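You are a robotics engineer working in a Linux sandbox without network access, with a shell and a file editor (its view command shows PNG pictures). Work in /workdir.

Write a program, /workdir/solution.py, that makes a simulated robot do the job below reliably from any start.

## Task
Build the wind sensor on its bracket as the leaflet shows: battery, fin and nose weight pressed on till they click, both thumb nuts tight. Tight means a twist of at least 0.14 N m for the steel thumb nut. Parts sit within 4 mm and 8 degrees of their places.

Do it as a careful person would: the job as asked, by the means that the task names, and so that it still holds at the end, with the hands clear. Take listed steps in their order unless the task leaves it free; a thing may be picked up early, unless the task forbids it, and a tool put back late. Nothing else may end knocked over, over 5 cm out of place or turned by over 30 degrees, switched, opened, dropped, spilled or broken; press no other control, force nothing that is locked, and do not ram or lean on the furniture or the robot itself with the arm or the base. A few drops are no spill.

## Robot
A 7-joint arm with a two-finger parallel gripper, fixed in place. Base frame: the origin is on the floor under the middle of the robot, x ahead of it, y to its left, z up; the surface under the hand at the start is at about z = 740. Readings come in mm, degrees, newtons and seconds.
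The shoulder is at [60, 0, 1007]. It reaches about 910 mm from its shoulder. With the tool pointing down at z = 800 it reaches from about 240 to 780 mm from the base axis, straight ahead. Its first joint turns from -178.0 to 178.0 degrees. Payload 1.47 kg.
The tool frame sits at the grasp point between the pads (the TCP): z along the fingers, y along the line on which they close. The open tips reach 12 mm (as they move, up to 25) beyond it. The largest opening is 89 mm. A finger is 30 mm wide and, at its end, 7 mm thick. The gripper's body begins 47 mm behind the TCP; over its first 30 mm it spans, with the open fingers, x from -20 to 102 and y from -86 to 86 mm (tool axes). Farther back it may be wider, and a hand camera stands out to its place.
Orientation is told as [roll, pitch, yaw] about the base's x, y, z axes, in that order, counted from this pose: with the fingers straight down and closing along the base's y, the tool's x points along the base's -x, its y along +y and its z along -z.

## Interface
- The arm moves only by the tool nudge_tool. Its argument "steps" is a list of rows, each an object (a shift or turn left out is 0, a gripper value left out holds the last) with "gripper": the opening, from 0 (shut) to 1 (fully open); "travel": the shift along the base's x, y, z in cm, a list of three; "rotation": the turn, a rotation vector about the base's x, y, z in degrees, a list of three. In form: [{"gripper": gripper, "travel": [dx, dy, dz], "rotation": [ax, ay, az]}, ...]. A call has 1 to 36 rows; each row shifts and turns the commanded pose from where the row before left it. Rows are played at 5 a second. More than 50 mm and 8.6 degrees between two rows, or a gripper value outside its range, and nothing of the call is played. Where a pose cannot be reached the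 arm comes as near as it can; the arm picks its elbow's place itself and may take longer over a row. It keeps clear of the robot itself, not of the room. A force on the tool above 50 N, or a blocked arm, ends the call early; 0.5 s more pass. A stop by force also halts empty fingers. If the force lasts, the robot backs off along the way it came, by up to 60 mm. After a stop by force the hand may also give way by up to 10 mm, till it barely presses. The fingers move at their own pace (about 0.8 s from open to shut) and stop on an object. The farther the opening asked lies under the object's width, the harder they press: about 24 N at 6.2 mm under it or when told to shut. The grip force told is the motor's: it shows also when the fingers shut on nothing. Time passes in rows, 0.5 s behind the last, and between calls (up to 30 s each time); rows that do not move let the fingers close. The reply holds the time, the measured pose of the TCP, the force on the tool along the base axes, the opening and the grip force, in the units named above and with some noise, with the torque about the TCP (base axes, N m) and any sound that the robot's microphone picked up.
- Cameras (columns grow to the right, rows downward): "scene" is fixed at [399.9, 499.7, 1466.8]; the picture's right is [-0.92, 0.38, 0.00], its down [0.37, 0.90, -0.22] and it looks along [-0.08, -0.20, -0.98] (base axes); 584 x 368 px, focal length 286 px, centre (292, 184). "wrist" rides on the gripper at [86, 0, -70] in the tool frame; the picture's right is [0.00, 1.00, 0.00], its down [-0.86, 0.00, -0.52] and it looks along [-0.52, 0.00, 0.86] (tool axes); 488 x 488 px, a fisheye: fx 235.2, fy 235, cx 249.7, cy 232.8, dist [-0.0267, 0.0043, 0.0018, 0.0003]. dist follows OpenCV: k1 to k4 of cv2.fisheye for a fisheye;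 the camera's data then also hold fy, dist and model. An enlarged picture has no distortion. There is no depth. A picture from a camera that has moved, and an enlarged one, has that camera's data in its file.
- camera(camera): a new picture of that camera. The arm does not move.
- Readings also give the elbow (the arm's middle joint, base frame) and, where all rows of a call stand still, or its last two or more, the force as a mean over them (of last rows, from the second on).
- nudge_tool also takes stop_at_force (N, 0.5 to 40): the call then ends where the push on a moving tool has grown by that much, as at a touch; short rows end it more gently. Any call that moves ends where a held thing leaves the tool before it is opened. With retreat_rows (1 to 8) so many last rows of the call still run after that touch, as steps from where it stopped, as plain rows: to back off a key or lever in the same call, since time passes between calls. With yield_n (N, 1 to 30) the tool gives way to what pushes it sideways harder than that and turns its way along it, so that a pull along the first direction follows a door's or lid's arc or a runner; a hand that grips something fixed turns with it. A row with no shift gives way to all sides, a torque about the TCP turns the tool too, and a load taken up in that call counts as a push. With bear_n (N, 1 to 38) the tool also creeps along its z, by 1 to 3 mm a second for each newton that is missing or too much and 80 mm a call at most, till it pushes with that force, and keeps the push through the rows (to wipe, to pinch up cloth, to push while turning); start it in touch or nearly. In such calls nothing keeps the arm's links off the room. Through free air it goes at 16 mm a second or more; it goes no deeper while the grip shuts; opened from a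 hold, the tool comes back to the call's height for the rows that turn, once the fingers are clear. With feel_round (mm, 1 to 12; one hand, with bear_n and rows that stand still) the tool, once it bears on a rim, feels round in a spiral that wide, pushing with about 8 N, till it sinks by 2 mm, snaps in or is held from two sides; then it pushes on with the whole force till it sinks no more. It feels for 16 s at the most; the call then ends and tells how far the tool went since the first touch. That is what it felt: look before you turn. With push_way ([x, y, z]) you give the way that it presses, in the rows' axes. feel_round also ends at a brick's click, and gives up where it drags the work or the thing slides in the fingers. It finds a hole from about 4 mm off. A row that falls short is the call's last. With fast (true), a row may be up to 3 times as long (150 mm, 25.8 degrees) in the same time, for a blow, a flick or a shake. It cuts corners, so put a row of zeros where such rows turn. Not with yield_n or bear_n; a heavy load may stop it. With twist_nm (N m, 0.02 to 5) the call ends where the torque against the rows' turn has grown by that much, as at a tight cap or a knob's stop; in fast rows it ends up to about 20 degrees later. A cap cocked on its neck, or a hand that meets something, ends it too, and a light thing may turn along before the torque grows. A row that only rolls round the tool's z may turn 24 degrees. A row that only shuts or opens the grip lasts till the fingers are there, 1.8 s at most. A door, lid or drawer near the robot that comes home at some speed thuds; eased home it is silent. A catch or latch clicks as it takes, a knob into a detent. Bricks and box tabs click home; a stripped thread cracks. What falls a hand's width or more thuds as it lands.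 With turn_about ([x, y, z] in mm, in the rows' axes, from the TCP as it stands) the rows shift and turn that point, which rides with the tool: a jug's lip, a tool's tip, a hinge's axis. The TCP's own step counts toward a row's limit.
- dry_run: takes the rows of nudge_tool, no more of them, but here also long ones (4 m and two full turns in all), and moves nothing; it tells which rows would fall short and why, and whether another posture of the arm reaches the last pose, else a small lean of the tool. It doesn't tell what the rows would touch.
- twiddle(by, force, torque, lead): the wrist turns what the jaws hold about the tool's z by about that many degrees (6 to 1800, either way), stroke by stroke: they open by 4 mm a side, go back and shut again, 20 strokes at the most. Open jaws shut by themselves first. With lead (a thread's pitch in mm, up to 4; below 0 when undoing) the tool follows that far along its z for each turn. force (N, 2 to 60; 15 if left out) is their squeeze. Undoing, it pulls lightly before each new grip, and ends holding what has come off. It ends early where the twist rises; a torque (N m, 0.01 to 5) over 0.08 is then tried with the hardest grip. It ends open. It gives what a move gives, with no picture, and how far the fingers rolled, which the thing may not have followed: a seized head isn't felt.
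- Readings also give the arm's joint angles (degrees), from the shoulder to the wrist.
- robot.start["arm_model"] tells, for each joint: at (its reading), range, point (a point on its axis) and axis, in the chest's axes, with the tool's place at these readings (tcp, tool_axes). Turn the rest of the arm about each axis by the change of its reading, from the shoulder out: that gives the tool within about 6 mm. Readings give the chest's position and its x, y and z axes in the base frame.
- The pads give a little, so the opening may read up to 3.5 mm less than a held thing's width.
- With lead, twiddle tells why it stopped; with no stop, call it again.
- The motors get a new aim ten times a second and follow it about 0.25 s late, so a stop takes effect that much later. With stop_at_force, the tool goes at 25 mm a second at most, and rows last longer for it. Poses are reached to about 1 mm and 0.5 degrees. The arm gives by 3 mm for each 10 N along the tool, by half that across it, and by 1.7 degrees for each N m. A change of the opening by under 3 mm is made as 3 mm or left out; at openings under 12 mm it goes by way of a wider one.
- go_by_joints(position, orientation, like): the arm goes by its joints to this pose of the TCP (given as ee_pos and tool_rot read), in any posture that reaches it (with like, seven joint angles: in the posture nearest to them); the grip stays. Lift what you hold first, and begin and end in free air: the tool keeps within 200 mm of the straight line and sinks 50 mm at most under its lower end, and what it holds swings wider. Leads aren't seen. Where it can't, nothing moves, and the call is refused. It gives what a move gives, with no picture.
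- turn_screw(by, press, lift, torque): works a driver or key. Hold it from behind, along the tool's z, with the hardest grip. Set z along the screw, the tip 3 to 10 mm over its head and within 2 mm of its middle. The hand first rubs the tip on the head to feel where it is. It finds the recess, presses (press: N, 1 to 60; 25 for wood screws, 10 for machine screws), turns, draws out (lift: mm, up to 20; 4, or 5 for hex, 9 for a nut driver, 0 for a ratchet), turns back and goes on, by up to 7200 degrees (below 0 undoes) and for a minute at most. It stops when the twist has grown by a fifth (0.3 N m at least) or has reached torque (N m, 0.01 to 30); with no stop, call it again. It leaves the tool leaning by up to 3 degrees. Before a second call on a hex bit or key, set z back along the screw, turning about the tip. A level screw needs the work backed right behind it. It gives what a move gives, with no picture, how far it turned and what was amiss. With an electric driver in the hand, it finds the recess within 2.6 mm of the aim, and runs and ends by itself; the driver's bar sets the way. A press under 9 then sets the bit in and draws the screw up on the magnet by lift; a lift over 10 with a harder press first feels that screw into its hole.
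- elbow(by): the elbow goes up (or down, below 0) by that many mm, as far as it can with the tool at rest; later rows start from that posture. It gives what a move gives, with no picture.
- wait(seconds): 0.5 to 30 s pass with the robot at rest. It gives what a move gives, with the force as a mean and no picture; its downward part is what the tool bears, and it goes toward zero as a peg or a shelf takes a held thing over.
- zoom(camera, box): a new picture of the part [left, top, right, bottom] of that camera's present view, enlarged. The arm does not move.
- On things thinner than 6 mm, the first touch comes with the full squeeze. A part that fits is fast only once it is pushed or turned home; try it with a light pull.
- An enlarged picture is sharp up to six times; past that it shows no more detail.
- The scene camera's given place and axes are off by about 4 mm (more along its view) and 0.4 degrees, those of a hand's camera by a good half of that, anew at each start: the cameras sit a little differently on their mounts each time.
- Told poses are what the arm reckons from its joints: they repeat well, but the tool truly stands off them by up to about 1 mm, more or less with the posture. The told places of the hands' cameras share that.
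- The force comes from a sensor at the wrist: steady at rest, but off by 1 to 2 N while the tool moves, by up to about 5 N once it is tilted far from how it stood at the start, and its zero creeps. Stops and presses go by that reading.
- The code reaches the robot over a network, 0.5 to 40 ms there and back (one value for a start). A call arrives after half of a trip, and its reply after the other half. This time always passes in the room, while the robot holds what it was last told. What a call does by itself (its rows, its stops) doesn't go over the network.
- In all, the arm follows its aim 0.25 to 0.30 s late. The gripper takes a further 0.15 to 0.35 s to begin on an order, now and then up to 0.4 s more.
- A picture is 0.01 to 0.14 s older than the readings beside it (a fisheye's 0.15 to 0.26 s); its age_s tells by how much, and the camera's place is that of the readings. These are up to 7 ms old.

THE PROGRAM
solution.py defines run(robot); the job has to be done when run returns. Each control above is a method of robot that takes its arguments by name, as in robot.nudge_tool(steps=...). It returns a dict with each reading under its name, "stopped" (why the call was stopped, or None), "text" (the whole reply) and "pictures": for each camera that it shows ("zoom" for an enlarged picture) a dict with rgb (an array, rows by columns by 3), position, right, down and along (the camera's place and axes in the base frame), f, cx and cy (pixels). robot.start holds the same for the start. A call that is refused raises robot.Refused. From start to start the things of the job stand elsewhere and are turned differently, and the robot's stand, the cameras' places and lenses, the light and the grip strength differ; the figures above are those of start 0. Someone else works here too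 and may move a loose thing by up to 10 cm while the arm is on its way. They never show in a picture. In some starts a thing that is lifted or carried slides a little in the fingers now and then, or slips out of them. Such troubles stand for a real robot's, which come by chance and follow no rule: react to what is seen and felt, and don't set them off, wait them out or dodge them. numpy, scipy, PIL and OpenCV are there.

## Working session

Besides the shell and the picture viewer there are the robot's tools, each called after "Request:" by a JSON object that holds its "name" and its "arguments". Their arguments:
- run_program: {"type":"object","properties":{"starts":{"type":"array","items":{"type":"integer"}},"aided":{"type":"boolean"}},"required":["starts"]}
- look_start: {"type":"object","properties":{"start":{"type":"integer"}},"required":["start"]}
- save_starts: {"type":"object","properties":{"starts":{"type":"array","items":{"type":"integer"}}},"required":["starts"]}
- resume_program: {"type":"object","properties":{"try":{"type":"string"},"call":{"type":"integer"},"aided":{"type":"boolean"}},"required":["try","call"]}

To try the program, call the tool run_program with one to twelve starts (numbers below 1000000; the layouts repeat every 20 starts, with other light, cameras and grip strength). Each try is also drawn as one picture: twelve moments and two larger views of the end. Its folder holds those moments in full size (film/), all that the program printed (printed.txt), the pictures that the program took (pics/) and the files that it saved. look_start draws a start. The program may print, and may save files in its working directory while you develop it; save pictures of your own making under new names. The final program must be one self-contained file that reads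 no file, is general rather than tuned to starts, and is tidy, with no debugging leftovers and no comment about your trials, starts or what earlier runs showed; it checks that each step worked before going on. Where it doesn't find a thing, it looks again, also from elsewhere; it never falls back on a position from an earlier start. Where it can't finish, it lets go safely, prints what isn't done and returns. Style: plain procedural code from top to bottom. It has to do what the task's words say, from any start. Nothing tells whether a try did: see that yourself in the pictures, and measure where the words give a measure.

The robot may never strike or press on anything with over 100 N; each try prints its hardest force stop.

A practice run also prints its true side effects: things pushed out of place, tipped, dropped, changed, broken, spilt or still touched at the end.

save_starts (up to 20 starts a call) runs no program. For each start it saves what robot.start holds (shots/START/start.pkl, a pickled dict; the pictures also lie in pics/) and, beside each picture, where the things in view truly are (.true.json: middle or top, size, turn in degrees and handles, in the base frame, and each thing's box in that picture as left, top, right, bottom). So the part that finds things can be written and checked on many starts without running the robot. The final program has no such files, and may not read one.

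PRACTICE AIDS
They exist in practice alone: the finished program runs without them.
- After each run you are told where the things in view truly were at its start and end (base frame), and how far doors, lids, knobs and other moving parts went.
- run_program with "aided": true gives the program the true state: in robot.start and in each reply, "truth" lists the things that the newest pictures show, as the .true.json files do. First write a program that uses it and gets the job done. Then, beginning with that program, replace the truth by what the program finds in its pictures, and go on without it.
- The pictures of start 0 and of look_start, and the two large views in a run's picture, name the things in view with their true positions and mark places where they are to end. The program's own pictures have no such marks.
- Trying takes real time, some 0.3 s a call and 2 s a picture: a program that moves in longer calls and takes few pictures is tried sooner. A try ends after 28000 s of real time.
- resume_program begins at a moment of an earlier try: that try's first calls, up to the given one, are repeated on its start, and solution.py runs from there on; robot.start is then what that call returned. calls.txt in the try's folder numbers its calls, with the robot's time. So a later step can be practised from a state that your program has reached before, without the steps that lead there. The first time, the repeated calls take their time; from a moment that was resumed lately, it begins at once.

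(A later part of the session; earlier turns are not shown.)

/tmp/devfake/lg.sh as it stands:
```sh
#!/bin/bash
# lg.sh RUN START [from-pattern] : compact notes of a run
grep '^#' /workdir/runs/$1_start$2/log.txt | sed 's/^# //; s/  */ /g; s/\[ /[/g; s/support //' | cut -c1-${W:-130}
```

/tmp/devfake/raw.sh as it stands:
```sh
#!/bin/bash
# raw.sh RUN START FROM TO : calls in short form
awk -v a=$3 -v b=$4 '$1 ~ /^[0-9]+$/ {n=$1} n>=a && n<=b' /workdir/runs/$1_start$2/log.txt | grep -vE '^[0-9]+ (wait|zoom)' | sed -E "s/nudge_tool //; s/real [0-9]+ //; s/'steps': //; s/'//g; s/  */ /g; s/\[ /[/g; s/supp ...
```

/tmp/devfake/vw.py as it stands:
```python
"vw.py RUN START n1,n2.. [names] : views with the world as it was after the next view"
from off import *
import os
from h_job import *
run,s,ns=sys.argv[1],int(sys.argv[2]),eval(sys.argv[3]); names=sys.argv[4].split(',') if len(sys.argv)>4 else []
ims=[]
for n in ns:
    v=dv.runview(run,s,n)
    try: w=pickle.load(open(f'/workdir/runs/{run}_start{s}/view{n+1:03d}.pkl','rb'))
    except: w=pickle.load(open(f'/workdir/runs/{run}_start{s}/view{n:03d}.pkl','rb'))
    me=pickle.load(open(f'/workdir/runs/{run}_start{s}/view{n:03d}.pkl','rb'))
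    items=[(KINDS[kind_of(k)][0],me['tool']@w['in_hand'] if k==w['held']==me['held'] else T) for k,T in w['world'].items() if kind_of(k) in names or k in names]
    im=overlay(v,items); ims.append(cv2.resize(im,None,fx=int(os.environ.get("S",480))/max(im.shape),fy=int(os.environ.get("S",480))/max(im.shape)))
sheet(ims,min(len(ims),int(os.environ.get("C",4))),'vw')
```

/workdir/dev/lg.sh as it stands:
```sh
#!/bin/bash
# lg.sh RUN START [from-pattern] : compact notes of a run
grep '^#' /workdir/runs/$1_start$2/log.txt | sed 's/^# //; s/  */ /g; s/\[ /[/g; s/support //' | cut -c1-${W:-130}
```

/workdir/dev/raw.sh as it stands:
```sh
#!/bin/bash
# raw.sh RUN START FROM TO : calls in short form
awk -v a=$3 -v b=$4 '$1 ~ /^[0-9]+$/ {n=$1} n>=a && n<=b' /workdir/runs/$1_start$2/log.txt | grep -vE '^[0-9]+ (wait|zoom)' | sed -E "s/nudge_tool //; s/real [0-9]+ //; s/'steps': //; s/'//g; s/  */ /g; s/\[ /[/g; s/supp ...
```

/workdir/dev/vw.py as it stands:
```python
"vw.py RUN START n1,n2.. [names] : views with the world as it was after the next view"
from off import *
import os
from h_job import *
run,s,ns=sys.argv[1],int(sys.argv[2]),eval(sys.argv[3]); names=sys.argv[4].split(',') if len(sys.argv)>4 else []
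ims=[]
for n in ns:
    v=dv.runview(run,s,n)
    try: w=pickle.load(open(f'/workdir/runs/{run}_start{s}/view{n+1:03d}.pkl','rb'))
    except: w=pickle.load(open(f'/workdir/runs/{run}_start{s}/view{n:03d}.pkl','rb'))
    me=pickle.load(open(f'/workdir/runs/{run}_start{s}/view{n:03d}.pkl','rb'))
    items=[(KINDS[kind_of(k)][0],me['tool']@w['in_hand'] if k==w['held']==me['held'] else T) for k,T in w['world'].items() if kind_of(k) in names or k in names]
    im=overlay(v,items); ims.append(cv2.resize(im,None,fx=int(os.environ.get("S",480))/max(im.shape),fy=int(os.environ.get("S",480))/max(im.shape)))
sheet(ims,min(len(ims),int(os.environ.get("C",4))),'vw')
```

```bash
cd /workdir/dev; ./raw.sh 048 173 168 186; W=170 ./lg.sh 048 173 | grep -A3 identified | cut -c1-100; W=100 ./lg.sh 048 190 | grep -E "fin" | head -5;  S=530 C=3 python3 vw.py 048 190 '[140,141,142,155,156,157]' 'fin,fin stand'; ./raw.sh 048 190 432 445
```

```text
# measure bearing 1 59 [0.29 0.13 0.58 -0.15 -0.23 -0. ] 1.00 123
# sits bearing 1 [-0.26 0.18 0.58] 0.2757307274051031
# checkpoint 2 168
# plan bearing 2 2.4053364337980883 0.0 0 [0. 0. 0.]
169 {(1,[0.0,0.0,0.0],[0.0,0.0,0.0])} [550.8,325.5,863.0] [0.4,-0.2,-150.1] [0.3,0.0,-0.1] [0.0,0.06,-0.01] 34.6 0.1 [32.4,28.8,1.5,95.3,-1.4,56.1,4.6] {mean force: [0.3,-0.11,-0.16]} 
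170 {(2,[-0.03,-0.4,46.65],[0.13,0.3,0.03])} [550.6,325.2,908.8] [0.4,-0.2,-150.1] [0.3,0.4,-0.7] [-0.07,0.06,0.0] 34.6 0.0 [32.2,25.8,1.8,92.1,-1.3,62.4,4.5]  
171 go_by_joints {position: [647.54,368.12,818.28],orientation: [0.01,0.02,-105.01],} [647.8,368.1,817.9] [0.2,0.1,-104.9] [0.1,-0.1,0.1] [0.01,0.02,0.0] 34.6 0.2 [31.7,55.6,0.7,57.7,-0.7,66.4,-42.7]  
# measure bearing 2 60 [0.18 0.01 0.26 0. 0. -0. ] 1.00 187
174 {(1,[0.19,-0.12,-11.75],[-0.02,0.02,0.0])} [647.5,368.3,807.2] [0.1,0.0,-105.1] [0.2,0.1,0.5] [-0.02,0.03,0.0] 34.6 0.0 [31.7,56.4,0.8,58.0,-0.8,65.5,-42.5]  
175 {(8,[0.05,-0.06,-28.14],[0.0,0.0,0.0]),stop_at_force: 6} [648.0,368.4,778.7] [0.1,0.0,-105.1] [-0.1,0.5,0.2] [-0.08,0.0,0.0] 34.6 0.1 [31.6,58.8,0.9,58.5,-0.9,62.7,-42.4]  
176 {(1,[0.0,0.0,0.0],[0.0,0.0,0.0])} [648.0,368.4,779.0] [0.1,0.0,-105.1] [0.1,0.2,0.1] [-0.05,0.01,0.0] 22.1 27.9 [31.6,58.8,0.9,58.5,-0.9,62.6,-42.4] {mean force: [0.25,0.22,0.02]} 
177 {(3,[0.0,0.0,20.0],[-0.0,0.0,0.0])} [647.6,368.1,798.7] [0.1,0.0,-105.1] [0.0,0.1,-0.2] [-0.03,0.02,0.0] 22.1 27.9 [31.6,57.0,1.0,58.4,-1.0,64.5,-42.4]  
# measure bearing 2 61 [0.3 0.17 0.31 0.12 -0.03 0.01] 0.97 172
180 go_by_joints {position: [721.38,155.71,970.0],orientation: [0.1,-0.12,-150.15],} [722.5,158.0,969.0] [-0.2,0.7,-149.4] [-0.2,0.4,-0.8] [-0.07,-0.03,0.0] 0.0 23.0 [13.0,49.1,0.7,44.4,-0.1,85.9,-17.2] {heard: thud,stopped: the h
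# TROUBLE stopped on the way (the held thing left the tool; the commanded pose is now the measured one)
183 {(1,[0.0,0.0,0.0],[0.0,0.0,0.0])} [722.2,158.5,969.2] [-0.2,0.7,-149.3] [0.2,0.1,-0.2] [-0.03,0.03,0.0] 32.0 0.0 [13.1,49.0,0.7,44.6,-0.1,85.8,-17.2] {mean force: [0.09,0.2,-0.22]} 
184 {(5,[-0.35,-0.37,40.0],[0.0,0.0,0.0]),stop_at_force: 15} [720.0,157.2,1008.8] [0.0,0.7,-149.4] [0.0,0.3,0.0] [-0.06,0.01,-0.01] 32.0 0.1 [10.6,57.6,12.8,23.0,-10.8,99.2,-15.0]  
185 go_by_joints {position: [750.83,93.3,888.67],orientation: [-0.0,0.0,-171.34],} [750.4,93.3,889.4] [-0.1,-0.1,-171.1] [0.4,0.1,0.4] [-0.03,0.07,0.0] 32.0 0.0 [7.6,54.9,0.2,47.2,-0.1,78.0,-1.1]  
186 {(3,[-0.06,0.01,-50.01],[-0.01,0.0,0.01])} [750.6,93.0,838.7] [0.0,-0.1,-171.1] [0.3,-0.1,-0.4] [0.0,0.05,0.0] 32.0 0.0 [7.5,56.1,0.3,53.5,-0.2,70.5,-1.2]  
identified 1.00 406 [608.56 340.16 740.07] [0. 0. 1.]
aside nut 2 1.0557108038743928 0.0 [0. 0. 0.] [179.91 500.21 741. ] 0.0
measure nut 2 44 [-0.04 0.11 0.21 0. 0. -0. ] 1.00 136
measure nut 2 45 [0.06 -0.03 -0.11 -0.36 -0.27 0. ] 1.00 122
--
identified 0.93 152 [584.87 283.86 769.01] [0.89 0.05 0.46]
TROUBLE there is no way to take the bearing 2
measure cup 1 109 [-0.14 -0.12 0.04 -0.11 -0.03 -0.18] 0.92 717
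measure cup 2 111 [0.26 -1.27 0.03 2.07 0.05 -0.31] 0.91 708
--
identified 0.98 164 [592.8 278.35 767.36] [-0.55 -0.66 0.51]
aside bearing 2 18.906368340093692 9.0 [0. 0. 0.] [679.85 -1.32 741. ] 0.0
measure bearing 2 572 [2.34 2.98 -3.62 -2.71 1.72 -0. ] 0.22 244
TROUBLE the bearing 2 is no longer where it was
--
identified 0.98 169 [586.79 293.61 748.72] [0.71 0.59 0.4 ]
TROUBLE there is no way to take the bearing 2
pick_out fin stand 17 1 0.75 0.94 126 28 [926.2 53.24 739.99] [0. 0. 1.]
pick_out fin 18 1 0.92 0.64 195 1 [926.01 53.06 757.03] [0. 0. 1.]
pick_out fin 19 1 0.92 0.65 195 1 [926.04 53.11 757.06] [0. 0. 1.]
measure fin 32 [-1.07 2.52 -0.98 0. 0. -1.79] 0.85 432
plan fin 17.27579102438803 11.6 0 [0. 0. 0.]
# measure nut 2 116 [0.23 -0.29 -0.12 0.03 0.18 -0.01] 0.93 124
433 go_by_joints {position: [748.25,188.23,969.66],orientation: [0.12,6.13,-165.29],} [749.0,187.8,969.5] [0.1,6.2,-165.3] [-0.1,-0.3,0.2] [0.04,0.0,0.01] 27.3 27.7 [15.1,54.0,0.5,37.3,-0.7,82.6,0.8]  
434 {(2,[4.91,1.08,-44.96],[0.01,-0.05,-0.01])} [753.3,188.8,924.9] [0.1,6.2,-165.3] [0.0,0.2,0.7] [-0.03,0.04,0.0] 27.3 28.0 [15.0,53.0,0.6,46.5,-0.7,74.3,0.8]  
# measure nut 2 117 [-0.09 0.06 -0.13 0.1 -0.04 -0. ] 0.99 125
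# measure bracket 118 [-0.23 1.35 0.02 0. 0. 0. ] 0.88 141
438 {(2,[0.9,1.14,-8.85],[-0.1,0.01,0.0])} [754.5,190.3,916.5] [0.1,6.3,-165.3] [-0.3,-0.1,0.4] [0.02,-0.02,-0.01] 27.3 27.8 [15.1,53.5,0.6,47.0,-0.7,73.3,0.9]  
# measure nut 2 119 [-0.01 -0.02 -0.03 -0.04 -0.01 -0. ] 0.97 125
441 {(1,[-0.1,0.03,-2.64],[0.04,0.02,0.0])} [754.3,190.4,913.4] [0.1,6.2,-165.3] [-0.2,-0.3,0.1] [0.05,-0.01,0.0] 27.3 28.4 [15.1,53.5,0.6,47.4,-0.7,72.9,0.9]  
442 {(9,[-0.0,0.0,-8.5],[-0.0,0.0,-0.0]),stop_at_force: 3} [754.3,190.6,908.2] [0.1,6.2,-165.3] [-0.4,0.3,0.9] [-0.04,-0.02,-0.02] 27.3 27.4 [15.1,53.5,0.6,48.3,-0.7,72.1,0.9] {stopped: stopped in row 7: the force on the tool chan
# felt [0.3 0.14 6.33 0.08 -0.07 0. ] [0. 0.6 0.7]
443 twiddle {by: 170,force: 15,lead: 1} [753.8,190.7,908.1] [-4.7,4.3,144.6] [0.1,-0.1,0.5] [0.01,0.02,-0.01] 41.6 0.1 [18.3,53.2,-6.1,49.0,4.8,71.7,48.9] {mean force: [0.49,-0.04,0.72],fingers rolled: 170.0,strokes: 3} 
444 {(1,[0.0,0.0,0.0],[0.0,0.0,0.0])} [753.8,190.8,908.1] [-4.7,4.3,144.6] [0.0,0.0,0.6] [0.01,0.01,-0.01] 51.7 0.0 [18.3,53.2,-6.1,49.0,4.8,71.7,48.9] {mean force: [-0.2,-0.17,0.58]} 
445 {(5,[-4.34,-0.94,39.75],[-0.0,0.0,-0.0]),stop_at_force: 15} [749.1,189.5,947.8] [-4.6,4.3,144.6] [-0.1,-0.1,0.6] [0.01,0.01,0.0] 51.7 0.0 [18.1,52.1,-6.1,44.3,4.7,77.4,49.0]  
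```

View /workdir/pics/vw.png

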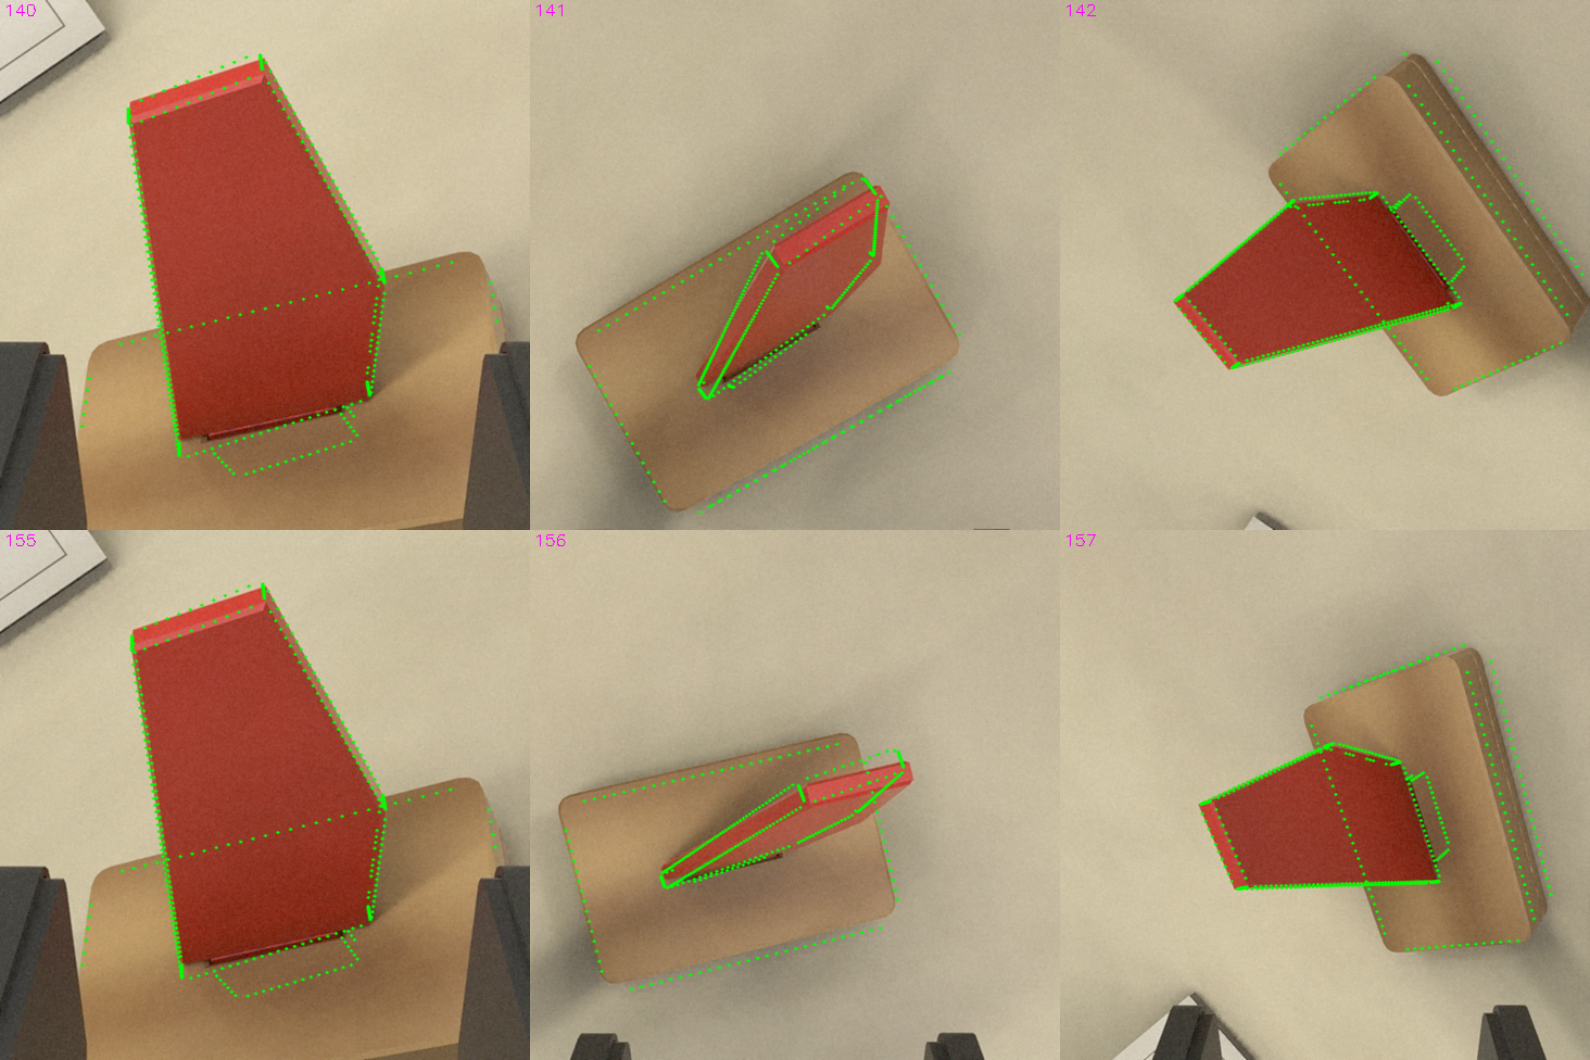

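```bash
cd /workdir/dev; wc -l *.py | tail -70; cat build.sh final.sh res.sh
```

```text
    24 chaos.py
   322 d_arm.py
    50 dbg.py
   101 dv.py
   226 e_hand.py
    10 ed.py
   347 f_find.py
    47 fake.py
    10 finlog.py
   245 g_plan.py
    21 gr.py
   679 h_job.py
    25 lay.py
     9 mont.py
    36 off.py
     9 p1.py
    34 pf.py
    33 rf.py
    13 st.py
    16 sv.py
    21 sw.py
    20 t1.py
    16 t10.py
    14 t11.py
    16 t12.py
    12 t13.py
     6 t14.py
    15 t15.py
     5 t16.py
     9 t17.py
    37 t18.py
    22 t19.py
     8 t2.py
    10 t20.py
    12 t21.py
     3 t22.py
    23 t23.py
    14 t24.py
    13 t25.py
     9 t26.py
    14 t27.py
    14 t28.py
    14 t29.py
     7 t3.py
    14 t30.py
    13 t31.py
    13 t32.py
    34 t33.py
    17 t34.py
    22 t35.py
    12 t36.py
    11 t37.py
    18 t38.py
    12 t39.py
     6 t4.py
    12 t40.py
    10 t41.py
    18 t5.py
     6 t6.py
    19 t7.py
    11 t8.py
     5 t9.py
    15 top.py
    21 tri.py
    16 unused.py
    14 vw.py
    38 x1.py
     6 x2.py
    21 x3.py
  3559 total
#!/bin/bash
cd /workdir/dev
for f in $(ls [a-m]_*.py) dbg.py "$@"; do grep -v '^from [a-m]_[a-z]* import \*' $f; echo; echo; done > ../solution.py
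python3 -m py_compile ../solution.py
#!/bin/bash
# final.sh [target] : the clean single file
cd /workdir/dev
for f in $(ls [a-m]_*.py); do grep -v '^from [a-m]_[a-z]* import \*' $f | grep -v '# DBG$'; echo; echo; done | python3 -c "import sys; sys.stdout.write(sys.stdin.read().rstrip()+'\n')" > ${1:-../solution.py}
python3 -m py_compile ${1:-../solution.py}
#!/bin/bash
# res.sh RUN START TAG [extra.py] : builds a solution that goes on from a checkpoint, and tells the call number
cd /workdir/dev; echo "RUN,TAG='$1_start$2/','$3'" > /tmp/which.py; ./build.sh /tmp/which.py x2.py $4; grep "^# checkpoint $3 " ../runs/$1_start$2/log.txt
```

```bash
cd /workdir/dev; cat h_job.py
```

```text
from g_plan import *
# ---------------------------------------------------------------- the leaflet's steps

def post(x, z):
    return [(x - 20, 0, z), (x + 20, 0, z), (x, 20, z), (x, -20, z), (x, 0, z + 51)]


def stage(kind, base, seat, entry, rests_at, focus, dip=0.0):
    """One part's place on its base. It starts to go in at entry mm over its seat, and sinks to rests_at unforced.

    focus holds the points of the base to look at before it goes in; the base may dip by some mm at a touch.
    """
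    return SimpleNamespace(kind=kind, base=base, seat=seat, entry=entry, rests_at=rests_at, focus=focus, dip=dip,
                           name=None, fast=False, done=False)


HOLDER = [(x, y, 43 + 12 * (x * y > 0)) for x in (-24, 24) for y in (-17, 17)]
LOW_POST, TALL_POST = post(-120, 56), post(120, 90)
NOSE_PIN = [(-66, -13, 0), (-66, 13, 26), (-38, 13, 0), (-38, -13, 26)]
FIN_SLOT = [(85, -12, 0), (85, 12, 16), (135, 12, 0), (135, -12, 16)]
STEPS = [stage("battery", "bracket", shift(z=42), 14, 9, HOLDER),
         stage("bearing", "bracket", shift(-120, 0, 46), 60, 0, LOW_POST),
         stage("bearing", "bracket", shift(120, 0, 80), 60, 0, TALL_POST),
         stage("hub", "bracket", shift(*AXLES["hub"]), 38, 0, LOW_POST),
         *[stage("cup", "hub", socket, 11, 0, None) for socket in SOCKETS],
         stage("vane", "bracket", shift(*AXLES["vane"]), 38, 0, TALL_POST),
         stage("nut", "bracket", shift(-120, 0, 97), 9, 6, LOW_POST),
         stage("nut", "bracket", shift(120, 0, 131), 9, 6, TALL_POST),
         stage("nose", "vane", shift(-52, 0, 12), 12.5, 3, NOSE_PIN),
         stage("fin", "vane", shift(110, 0, 16), 12, 3.5, FIN_SLOT, 8)]
PARTS = ["battery", "bearing 1", "bearing 2", "hub", "cup 1", "cup 2", "cup 3", "vane", "nut 1", "nut 2", "nose", "fin"]
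FITS_AS_IT_FELL = ("cup", "vane", "fin")
PROBES = np.array([(0, 0), (-1.1, 0), (1.1, 0), (0, 1.2), (0, -1.2), (-2.3, 0), (2.3, 0), (-3.8, 0), (3.8, 0)])
HANDY = 14.0
TRIES = 12
lost = {}


def seat_of(todo):
    return world[todo.base].pose @ todo.seat


def loaded_seat(todo):
    """The seat as it stands under a push: the vane has play on its post and dips at its tail."""
    if not todo.dip:
        return seat_of(todo)
    base = world[todo.base].pose
    return upright(apply(base, [0, 0, 14]), yaw_of(base)) @ turn(y=2) @ shift(z=-14) @ todo.seat @ turn(y=1)


# ---------------------------------------------------------------- finding the bracket and the parts

def go_round(middle, distance, *names):
    """Takes the camera to one side of a point after the other; first to those with a good sight of the named thing."""
    sides, bearing = list(np.array([180, 80, 280, 20, 130, 230, 330]) + chance.uniform(-15, 15)), azimuth(middle)
    leans = [(lean, bearing) for lean in (0, 15, 30, 45)]
    if abs(bearing) > 90:
        leans += [(lean, bearing + 55 * np.sign(bearing)) for lean in (45, 60)]
    for share in (0.7, 0.3, 0.0):
        for side, far, lean in itertools.product(sides, (1, 1.4), leans):
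            T = looking_at(middle, bearing + side, far * distance, *lean)
            if (side in sides and (not names or in_sight(body_of(names[0]), T, *names) >= share)
                    and stance(T, arm.opening, obstacles())[0] < 4):
                sides.remove(side)
                travel(T)
                yield


def middle_of(name):
    return apply(world[name].pose, world[name].model.skin.mean(0))


def locate_bracket():
    """Finds the bracket and the leaflet behind it, and learns from the bracket how the camera sits."""
    world.clear()
    arm.mount, start = np.eye(4), azimuth(arm.pose[:3, 3])
    if not (find(["bracket"], 0.6 * start) or find(["bracket"], -0.6 * start)):
        raise Trouble("the bracket isn't to be seen")
    bracket, found = world["bracket"], []
    bracket.pose = upright((*bracket.pose[:2, 3], TABLE), yaw_of(bracket.pose))
    for by in (0, -25, 25, -50, 50):
        chart = wide_look(overlook(azimuth(apply(bracket.pose, [0, 300, 0])) + by, 540, 370, 35))
        found += [leaflet_pose(chart)] if chart else []
        if found and found[-1][0] > 0.35:
            break
    score, pose = max(found, key=lambda pair: pair[0], default=(0, None))
    say('leaflet', score)  # DBG
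    if score > 0.1:
        world["leaflet"] = SimpleNamespace(model=LEAFLET, pose=pose, base=None)
    sides = itertools.islice(go_round(apply(bracket.pose, [0, 0, 70]), 230), 4)
    views = [snap(apply(bracket.pose, focus), 7) for _ in sides for focus in (HOLDER, LOW_POST, TALL_POST)]
    if len(views) < 6:
        raise Trouble("the bracket can't be seen from enough sides")
    arm.mount, bracket.pose = calibrate(BRACKET, bracket.pose, views)
    say('mount', offset(np.eye(4), arm.mount), bracket.pose[:3, 3], yaw_of(bracket.pose), len(views))  # DBG
    if fit(BRACKET, bracket.pose, views, STANDING, 1).support < 0.75:
        raise Trouble("what was taken for the bracket doesn't look like it from near by")


def loose(kind=None):
    return [name for name in PARTS if name in world and not world[name].base and kind in (None, kind_of(name))]


def forget(name):
    lost[name] = world.pop(name).pose[:3, 3]
    if name == "fin":
        world.pop("fin stand", None)


def examine(name, spot):
    """Looks at a spot from three sides; tells whether the part lies there."""
    model = KINDS[kind_of(name)][0]
    middle = model.skin.mean(0)
    size = norm(model.skin - middle).max()
    world[name] = item = SimpleNamespace(model=model, pose=shift(*spot - middle), base=None)
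    try:
        views = [snap(spot, 1.2 * size + 15) for _ in itertools.islice(go_round(spot, 150 + size, name), 3)]
    finally:
        del world[name]
    item.pose = identify(kind_of(name), spot, views) if len(views) > 1 else None
    if item.pose is not None:
        world[name] = item
        del lost[name]
    return name in world


def find_again(name):
    """Looks for a part that was lost; it may have fallen, or have been moved with its stand."""
    checked = []
    for T in overlooks(azimuth(lost[name])):
        chart = wide_look(T)
        if chart:
            survey(chart, STANDS)
        for spot in patches(chart, kind_of(name), lost[name])[:2] if chart else []:
            if sum(norm(spot - other) < 40 for other in checked) < 2:
                checked.append(spot)
                if examine(name, spot):
                    return


def check_up_on(names):
    """Looks from two sides whether these loose parts lie as noted; forgets those that don't."""
    for name in names:
        views = [picture_of(name, 20) for _ in itertools.islice(go_round(middle_of(name), 170, name), 2)]
        if not measure_on_table(name, views or [picture_of(name, 20)]):
            forget(name)


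def missing_parts():
    return [name for name in PARTS if name not in world]


def find_parts():
    """Looks for the parts whose places aren't known; one that was lost may have fallen over."""
    if unseen := [name for name in missing_parts() if name not in lost]:
        find(unseen + STANDS, azimuth(world["bracket"].pose[:3, 3]))
        lost.update({name: world["bracket"].pose[:3, 3] for name in unseen if name not in world})
        check_up_on([name for name in unseen if name in world and (name == "fin" or world[name].support < 0.76)])
    for name in missing_parts():
        find_again(name)
    if missing_parts():
        raise Trouble("not to be seen: " + ", ".join(missing_parts()))


# ---------------------------------------------------------------- moving parts about

def pick(plan):
    name, grip, before = plan.name, plan.grip, world[plan.name].pose
    item = world[name]
    hover(name, grip)
    hidden = in_sight(body_of(name), arm.pose, name) < 0.6
    if hidden or not measure_on_table(name, [picture_of(name)]):
        hidden = True
        check_up_on([name])
    if name not in world:
        raise Trouble(f"the {name} is no longer where it was")
    moved = cdist(apply(item.pose, item.model.skin[::5]), apply(before, item.model.skin)).min(1).max()
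    if moved > 8 or item.pose[:3, 2] @ before[:3, 2] < 0.9 or not postures(item.pose @ grip.tool, 0.999):
        raise Trouble(f"the {name} doesn't lie as it seemed to")
    tried[name, id(grip)] += 1
    if hidden:
        hover(name, grip)
    take_hold(name, grip)
    start_carrying(name, grip)
    if plan.out.any() and feel_to(shift(*plan.out + 2 * UP) @ arm.aim, 8, 4) > 3:
        let_go()
        raise Trouble(f"the {name} is caught")
    go_straight(shift(z=20) @ arm.aim, 7)
    measure_in_hand()


def set_down(place, height=15.0):
    """Brings the held part to this height over a place, and lowers it by feel."""
    name, item = arm.held, world[arm.held]
    on_table = shift(z=TABLE + item.model.rests[rest_of(item.model, place)][2, 3] - place[2, 3]) @ place
    travel(shift(z=height) @ place @ inverse(arm.in_hand))
    find_in_hand()
    if feel_to(shift(z=9) @ place @ inverse(arm.in_hand), 4, 4) < 3:
        feel_to(shift(z=-3) @ on_table @ inverse(arm.in_hand), 3, 1.5)
    let_go()
    item.pose = on_table
    if not measure_on_table(name, [picture_of(name)]):
        forget(name)
        raise Trouble(f"the {name} didn't stay as it was set down")


def is_caught():
    """Draws the held part straight up if it touches something; tells whether it won't come."""
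    touches = clearance(arm.pose, arm.joints, arm.opening, obstacles(), arm.held) < 3
    return touches and feel_to(shift(z=65) @ arm.aim, 8, 4) > 58


def free_the_hand():
    """After a mishap: sets down what is held, as upright as can be, or notes that it is gone."""
    name = arm.held
    was_seen = name and find_in_hand()
    if name and (arm.opening < 1.5 or is_caught()):
        let_go()
        forget(name)
    elif name:
        points, height = obstacles(), 15 if was_seen else 70
        for rest, rise in itertools.product(range(len(world[name].model.rests)), (1, 6, 12, 25)):
            places = spare_places(name, rest, rise)
            costs = [stance(place @ inverse(arm.in_hand), arm.opening + 10, points, height)[0] for place in places]
            if min(costs, default=np.inf) < np.inf:
                return set_down(places[int(np.argmin(costs))], height)
        raise Trouble(f"there is no way to set the {name} down")
    elif arm.width is not None:
        let_go()


def plan_aside(name):
    """A plan to set a part down in a spare place, as upright as can be."""
    plan = None
    if not has_fallen(name):
        places = spare_places(name, 0, 1)
        plan = best_grip(name, places, "plain", HANDY) or best_grip(name, places, "fine")
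    for rest in range(len(world[name].model.rests)):
        plan = plan or best_grip(name, spare_places(name, rest, 6), "fallen")
    return plan


def drag(name):
    """Draws a part that no grip suits to a better place, with the shut fingers bearing on it."""
    plan = best_drag(name)
    if plan is None:
        forget(name)
        raise Trouble(f"there is no way to take the {name}")
    T, v = plan
    say('drag', name, T[:3, 3], lean_of(T), v)  # DBG
    set_grip(0)
    travel(shift(z=20) @ T)
    feel_to(shift(z=-4) @ T, 3)
    bear_along(between(arm.aim, shift(*v) @ arm.aim, 4), 4)
    feel_to(shift(z=30) @ arm.aim, 15, 8)
    set_grip(30)
    put(name, shift(*v) @ world[name].pose)
    forget(name)
    raise Trouble(f"the {name} had to be dragged, and has to be found anew")


def is_hemmed_in(name, other):
    """Whether a part could be taken if another one weren't there."""
    item = world.pop(other)
    plan = plan_aside(name)
    world[other] = item
    return plan is not None


def move_aside(name):
    """Sets a part down where it is easier to take; if it is hemmed in, its neighbour instead."""
    gap = lambda other: cdist(body_of(other), body_of(name)).min()
    neighbours = [other for other in sorted(loose(), key=gap) if other != name and gap(other) < 70]
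    plan = plan_aside(name) or next((plan_aside(other) for other in neighbours if is_hemmed_in(name, other)), None)
    if plan is None:
        return drag(name)
    say('aside', plan.name, plan.cost, plan.grip.cost, plan.out, plan.place[:3, 3], lean_of(plan.place))  # DBG
    pick(plan)
    set_down(plan.place)


def is_in_the_way(name):
    """Whether a part would be hard to get at once the steps before its own are done."""
    item, kind, poses = world[name], kind_of(name), {"bracket": world["bracket"].pose}
    gap = cdist(apply(item.pose, item.model.skin[::9])[:, :2], apply(poses["bracket"], SENSOR.skin)[:, :2]).min()
    if kind == "fin" or gap > 80:
        return False
    stand_ins = {}
    for i, each in enumerate(STEPS[:max(i for i, each in enumerate(STEPS) if each.kind == kind)]):
        poses[each.kind] = poses[each.base] @ each.seat
        model = ROTOR if (each.kind, kind) == ("hub", "cup") else KINDS[each.kind][0]
        stand_ins[i] = SimpleNamespace(model=model, pose=poses[each.kind])
    world.update(stand_ins)
    plan = best_grip(name, [shift(z=5) @ item.pose], "fallen" if has_fallen(name) else "plain", HANDY)
    for key in stand_ins:
        del world[key]
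    return plan is None


def make_room():
    """Stands fallen parts up again, and draws out those that the sensor would come to overhang."""
    find_parts()
    for name in loose():
        item = world[name]
        for _ in range(4):
            if item.pose is getattr(item, "at_hand", None):
                break
            if has_fallen(name) and kind_of(name) not in FITS_AS_IT_FELL or is_in_the_way(name):
                move_aside(name)
            else:
                item.at_hand = item.pose


# ---------------------------------------------------------------- turning the hub and the vane

def spin_model(rotor, by):
    """Turns the hub or the vane in the mind alone."""
    put(rotor, pivoted(world[rotor].pose, shift(*world[rotor].pose[:3, 3]), "z", [by])[0])


def swing(rotor, by):
    """Turns the hub or the vane on its post."""
    cups = riders_of("hub") if rotor == "hub" else []
    if rotor == "vane":
        holds = [("vane", pinch((x, 0, 2), yaw, lean, 11.8))
                 for x in (45, 70) for yaw in (0, 180) for lean in range(-30, 31, 10)]
    else:
        holds = [(cup, pinch((12, 0, 3), yaw, lean, 11.2)) for cup in cups for yaw in (0, 180) for lean in (0, -10, 10)]
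    axis, best = shift(*world[rotor].pose[:3, 3]), (np.inf,)
    angles = np.linspace(0, by, int(abs(by) / 6) + 2)[1:]
    for name, grip in holds or [("hub", grip) for grip in grips_for("hub", "plain")[:72]]:
        T = world[name].pose @ grip.tool
        cost, joints = stance(T, grip.opening, obstacles(name))
        way = way_through(T, joints, pivoted(T, axis, "z", angles)) if cost + grip.cost < best[0] else None
        if way_is_clear(way, grip.opening, obstacles(rotor, *riders_of(rotor))):
            cost += grip.cost + stance(way[-1][0], grip.opening, obstacles(rotor, *riders_of(rotor)))[0]
            best = min(best, (cost, name, grip), key=lambda entry: entry[0])
    if best[0] == np.inf:
        if abs(by) < 30:
            raise Trouble(f"there is no way to turn the {rotor}")
        swing(rotor, by / 2)
        return swing(rotor, by / 2)
    _, name, grip = best
    say('swing', rotor, by, name, best[0])  # DBG
    hover(name, grip)
    if not measure_base(rotor):
        look_over(rotor)
        raise Trouble(f"the {rotor} didn't stand as it seemed to")
    take_hold(name, grip)
    if name in cups:
        bear_down(6, 5)
    start = arm.pose
    stopped = play(pivoted(arm.aim, axis, "z", angles))["stopped"]
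    spin_model(rotor, rotvec(arm.pose @ inverse(start))[2])
    let_go()
    if not measure_base(rotor):
        look_over(rotor)
    if stopped:
        raise Trouble(f"the {rotor} didn't turn as it should")


def look_over(base, focus=None):
    """Measures the bracket, the hub or the vane from farther off, from one side after the other until it is seen."""
    middle = apply(world[base].pose, np.mean(focus or [(0, 0, 14)], 0))
    if not any(measure_base(base, focus, i > 0) for i, _ in enumerate(go_round(middle, 190))):
        raise Trouble(f"the {base} isn't seen where it should be")


def square_up(rotor):
    """Turns the hub or the vane to stand as the leaflet draws it."""
    look_over(rotor)
    for _ in range(3):
        by = wrap(yaw_of(world["bracket"].pose) - yaw_of(world[rotor].pose), world[rotor].model.symmetry)
        if abs(by) > 2:
            swing(rotor, by)


# ---------------------------------------------------------------- fitting a part

def plan_step(todo):
    """The cheapest plan for a step: which part, which grip, and how far its base is turned first."""
    swings = {"hub": range(-165, 181, 15), "vane": range(-150, 181, 30)}.get(todo.base, [0])
    toll = {"hub": 1.0, "vane": 6.0}.get(todo.base, 0.0)
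    best, limit = None, np.inf
    for by, name in itertools.product(sorted(swings, key=abs), loose(todo.kind)):
        fallen, extra = has_fallen(name), (toll + abs(by) / 150) * (by != 0)
        if fallen and todo.kind not in FITS_AS_IT_FELL:
            continue
        spin_model(todo.base, by) if by else None
        places = spun(loaded_seat(todo), 30 if fallen and todo.kind == "vane" else world[name].model.symmetry)
        most = limit - extra if fallen or todo.kind == "fin" else min(limit - extra, HANDY)
        can_press = todo.kind != "fin" or square_grip(name, loaded_seat(todo))
        plan = can_press and best_grip(name, places, "fallen" if fallen else "fit", most, todo.entry + todo.dip + 14)
        if plan:
            plan.by, plan.spin = by, inverse(loaded_seat(todo)) @ plan.place
            best, limit = plan, plan.cost + extra
        spin_model(todo.base, -by) if by else None
    return best


def height_over(todo):
    return offset(loaded_seat(todo), arm.pose @ arm.in_hand)[2]


def rise_to(todo, height):
    go_straight(shift(*loaded_seat(todo)[:3, 2] * (height - height_over(todo))) @ arm.aim, 6)


def probe(todo, over):
    """Lowers the held part gently along the poses over(height); tells whether it went in."""
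    go_straight(over(todo.entry + todo.dip + 2.5))
    feel_to(over(todo.entry - 6), 3, 1)
    if height_over(todo) < todo.entry - 5:
        feel_to(over(todo.rests_at - 2), 4, 2.5)
    say('felt', offset(over(0) @ arm.in_hand, arm.pose @ arm.in_hand), np.subtract(arm.reply['wrist_force'], arm.idle_force))  # DBG
    stalls = 2 * (todo.dip > 0 and height_over(todo) > todo.entry - 3)
    while height_over(todo) > todo.rests_at + 1.2 and stalls < 2:
        before = height_over(todo)
        bear_down(4 + 2 * stalls, 6, yield_n=1)
        stalls += height_over(todo) > before - 0.7
        say('borne', offset(over(0) @ arm.in_hand, arm.pose @ arm.in_hand), np.subtract(arm.reply['wrist_force'], arm.idle_force))  # DBG
    return height_over(todo) < todo.rests_at + 1.7


def lower_into(todo, spin):
    """Brings the held part over its seat and lowers it until it rests there."""
    def over(height, x=0.0, y=0.0):
        return loaded_seat(todo) @ shift(x, y) @ spin @ shift(z=height) @ inverse(arm.in_hand)

    top = todo.entry + todo.dip
    for scatter in (0, 0.3, 0.6):
        travel(over(top + 14))
        measure_in_hand()
        if not measure_base(todo.base, todo.focus):
            look_over(todo.base, todo.focus)
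            travel(over(top + 14))
            measure_in_hand()
        go_straight(over(top + 5), 8)
        measure_in_hand()
        way = straight_way(arm.pose, arm.joints, over(0))
        if (not way or clearance(*way[-1], arm.opening, obstacles()) < -0.5
                or todo.kind == "nut" and norm(apply(arm.in_hand, [0, 0, 9.5])[:2]) > 1.5):
            raise Trouble(f"the {arm.held} sits too awkwardly in the hand")
        for x, y in PROBES[:None if todo.kind == "fin" else 1] + chance.normal(0, scatter, 2):
            if probe(todo, functools.partial(over, x=x, y=y)):
                carry_along()
                world[arm.held].base, arm.held = todo.base, None
                return
            rise_to(todo, top + 4)
    raise Trouble(f"the {arm.held} doesn't go in")


def bring_part(todo):
    make_room()
    for _ in range(3):
        if plan := plan_step(todo):
            break
        move_aside(loose(todo.kind)[0])
    else:
        raise Trouble(f"there is no way to bring the {todo.kind} to its place")
    say('plan', plan.name, plan.cost, plan.grip.cost, plan.by, plan.out)  # DBG
    if plan.by:
        swing(todo.base, plan.by)
    pick(plan)
    todo.name, todo.fast, arm.clicks = plan.name, False, 0
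    lower_into(todo, plan.spin)


def square_grip(name, pose):
    """The best grip with which to press or turn a part at this pose; None where there is none."""
    points, best = obstacles(name), (np.inf, None)
    for grip in grips_for(kind_of(name), "square"):
        if grip.cost < min(best[0], 8.5):
            cost = grip.cost + stance(pose @ grip.tool, grip.opening, points)[0]
            best = min(best, (cost, grip), key=lambda entry: entry[0])
    return best[1]


def take_again(todo):
    """Takes hold of a part that is on its base, as squarely as can be."""
    name = todo.name
    grip = square_grip(name, world[name].pose)
    if grip is None:
        raise Trouble(f"there is no way to take hold of the {name} again")
    hover(name, grip)
    if todo.kind != "fin":
        measure(name, [picture_of(name)], LOOSE)
    take_hold(name, grip)
    return grip


def twiddle(way):
    """Turns the nut in the fingers, down the thread or back; tells whether the turning came to a stop."""
    for _ in range(5):
        reply = note(arm.robot.twiddle(by=1800 * way, force=15, torque=0.22 if way > 0 else 1.0, lead=way))
        arm.aim = arm.pose
        say('twiddle', reply['stopped'], reply.get('fingers rolled'), arm.pose[2, 3] - TABLE, reply['moment'])  # DBG
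        if reply["stopped"]:
            return way < 0 or "torque" in reply["stopped"]
    return False


def seat_again(todo):
    """Lifts a part that sits badly and lowers it anew. One that withstands a light pull is left in."""
    item, grip = world[todo.name], take_again(todo)
    start = arm.aim
    start_carrying(todo.name, grip)
    if todo.kind == "nut" and todo.fast:
        todo.fast = not twiddle(-1)
        set_grip(0)
    if feel_to(shift(z=8 + 0.07 * norm(todo.seat[:2, 3]) * (todo.base != "bracket")) @ arm.aim, 6, 1) > 4:
        go_straight(start)
        arm.held, arm.clicks = None, 1
        return
    item.base, todo.fast, arm.clicks = None, False, 0
    rise_to(todo, todo.entry + todo.dip + 6)
    measure_in_hand()
    lower_into(todo, inverse(seat_of(todo)) @ nearest_seat(todo))


def is_held_squarely(todo):
    """Whether the hand can turn or press a part as it holds it: from above, and the fin low down over its tongue."""
    pads = apply(inverse(arm.in_hand), [0, 0, 10])
    if todo.kind == "fin" and not (arm.width < 10 and abs(pads[0]) < 8 and pads[2] < 42):
        return False
    return arm.pose[2, 2] < (-0.998 if todo.kind == "nut" else -0.74)


def make_fast(todo):
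    """Screws a nut tight, or presses a part till it clicks; tells whether that came about."""
    if todo.rests_at == 0:
        return True
    start = arm.pose
    if not is_held_squarely(todo):
        if todo.kind == "nut":
            note(arm.robot.twiddle(by=170, force=15, lead=1))
            arm.aim = arm.pose
        else:
            bear_down(5, 5)
        let_go()
        if todo.base != "bracket":
            check_seat(todo)
        take_again(todo)
        start = loaded_seat(todo) @ inverse(seat_of(todo)) @ arm.pose
    if todo.kind == "nut":
        return twiddle(1)
    for force in (6, 13, 20, 26, 32):
        if not arm.clicks:
            bear_down(force, at=shift(z=arm.pose[2, 3] - start[2, 3]) @ start)
    return arm.clicks > 0


def check_seat(todo):
    """Looks whether the part that was just let go of is still in its place."""
    put(todo.name, nearest_seat(todo))
    if todo.base != "bracket":
        look_over(todo.base, todo.focus)
    if not (measure_base(todo.name) if todo.name in AXLES else measure(todo.name, [picture_of(todo.name)], LOOSE)):
        raise Trouble(f"the {todo.name} isn't seen in its place")


def nearest_seat(todo):
    """Of the poses in which a part is rightly seated, the one nearest to its own."""
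    item = world[todo.name]
    seats = spun(seat_of(todo), 1 if todo.kind == "vane" else item.model.symmetry)
    return min(seats, key=lambda T: norm(offset(T, item.pose)[3:]))


def sits_right(todo):
    off = inverse(seat_of(todo)) @ world[todo.name].pose
    say('sits', todo.name, off[:3, 3], lean_of(off))  # DBG
    return todo.fast and norm(off[:2, 3]) < 3.5 and off[2, 3] < 3 and lean_of(off) < 9


def is_at_seat(todo):
    """Looks at a seat from two sides; tells whether its part is there, however it sits."""
    name, seat, views = todo.name, seat_of(todo), []
    item = world.setdefault(name, SimpleNamespace(model=KINDS[todo.kind][0], pose=seat))
    item.base = None
    for _ in itertools.islice(go_round(apply(seat, item.model.skin.mean(0)), 170), 2):
        measure_base(todo.base, todo.focus)
        if not (name in AXLES and measure_base(name, any_way=True)):
            put(name, nearest_seat(todo))
        views.append(picture_of(name, 16))
    seat = nearest_seat(todo)
    yaws, tilts = range(-21, 22, 3) if name == "vane" else [0], (-10, 0, 10)
    guesses = [seat @ shift(z=z) @ turn(z=yaw) @ turn(x, y) for z, yaw, x, y
               in itertools.product(range(0, int(todo.entry) + 9, 4), yaws, tilts, tilts)]
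    others = others_than(name)
    fits = [fit(item.model, item.pose, views, LOOSE, 3, others), search(item.model, guesses, views, LOOSE, 2.5, others)]
    found = refine(item.model, max(fits, key=lambda each: each.support), views, others)
    say('review', name, views[0].n, offset(seat, found.pose), found.support)  # DBG
    if is_convincing(todo.kind, found, views, name):
        item.pose, item.base = found.pose, todo.base
        lost.pop(name, None)
    else:
        lost.setdefault(name, world.pop(name).pose[:3, 3])
    return name in world


def fit_part(todo):
    """Does one step of the leaflet, or what is left of it."""
    todo.done = False
    if todo.name in lost and norm(lost[todo.name] - seat_of(todo)[:3, 3]) > 90:
        find_again(todo.name)
    if todo.name and (todo.name in loose() or not is_at_seat(todo)):
        find_parts()
        todo.name = None
    if not todo.name:
        bring_part(todo)
    elif sits_right(todo):
        todo.done = True
        return
    else:
        seat_again(todo)
    todo.fast = make_fast(todo)
    let_go()
    check_seat(todo)
    todo.done = sits_right(todo)
    if not todo.done:
        raise Trouble(f"the {todo.name} doesn't seem to sit right")


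def persist(action, *arguments):
    """Tries an action several times, putting things right in between."""
    mishap = None
    for tries_left in range(TRIES - 1, -1, -1):
        try:
            free_the_hand()
            if mishap is not None:
                check_up_on([name for name in loose() if norm((middle_of(name) - mishap)[:2]) < 150])
            return action(*arguments)
        except (Trouble, ValueError, arm.robot.Refused) as trouble:
            print(f"{action.__name__}: {trouble}")
            say('TROUBLE', trouble)  # DBG
            mishap = arm.pose[:3, 3]
            if not tries_left:
                raise


def withdraw():
    """Leaves the hand empty and clear of the work, as far as that can be done."""
    with contextlib.suppress(Trouble, arm.robot.Refused):
        free_the_hand()
    with contextlib.suppress(Trouble, arm.robot.Refused):
        if arm.held:
            feel_to(shift(z=TABLE - arm.pose[2, 3]) @ arm.aim, 3, 4)
            let_go()
        travel(overlook(azimuth(arm.pose[:3, 3])))


def run(robot):
    learn_arm(robot)
    arm.robot = Logged(robot)  # DBG
    try:
        persist(locate_bracket)
        persist(find_parts)
        build()
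        print("The wind sensor is built.")
    except Exception as trouble:
        import traceback; traceback.print_exc(file=arm.robot.f)  # DBG
        undone = [todo.kind for todo in STEPS if not todo.done] or ["squaring up the hub and the vane"]
        print(f"Given up: {trouble}. Not done: {', '.join(undone)}.")
    withdraw()


def build():
    for todo in STEPS:
        if [id(s) for s in STEPS].index(id(todo)) < globals().get("FIRST", 0): continue  # DBG
        checkpoint(str([id(s) for s in STEPS].index(id(todo))))  # DBG
        if todo.kind == "vane":
            persist(square_up, "hub")
        persist(fit_part, todo)
    checkpoint('e')  # DBG
    for todo in STEPS:
        if todo.kind == "cup":
            persist(fit_part, todo)
    persist(square_up, "hub")
    persist(square_up, "vane")
```

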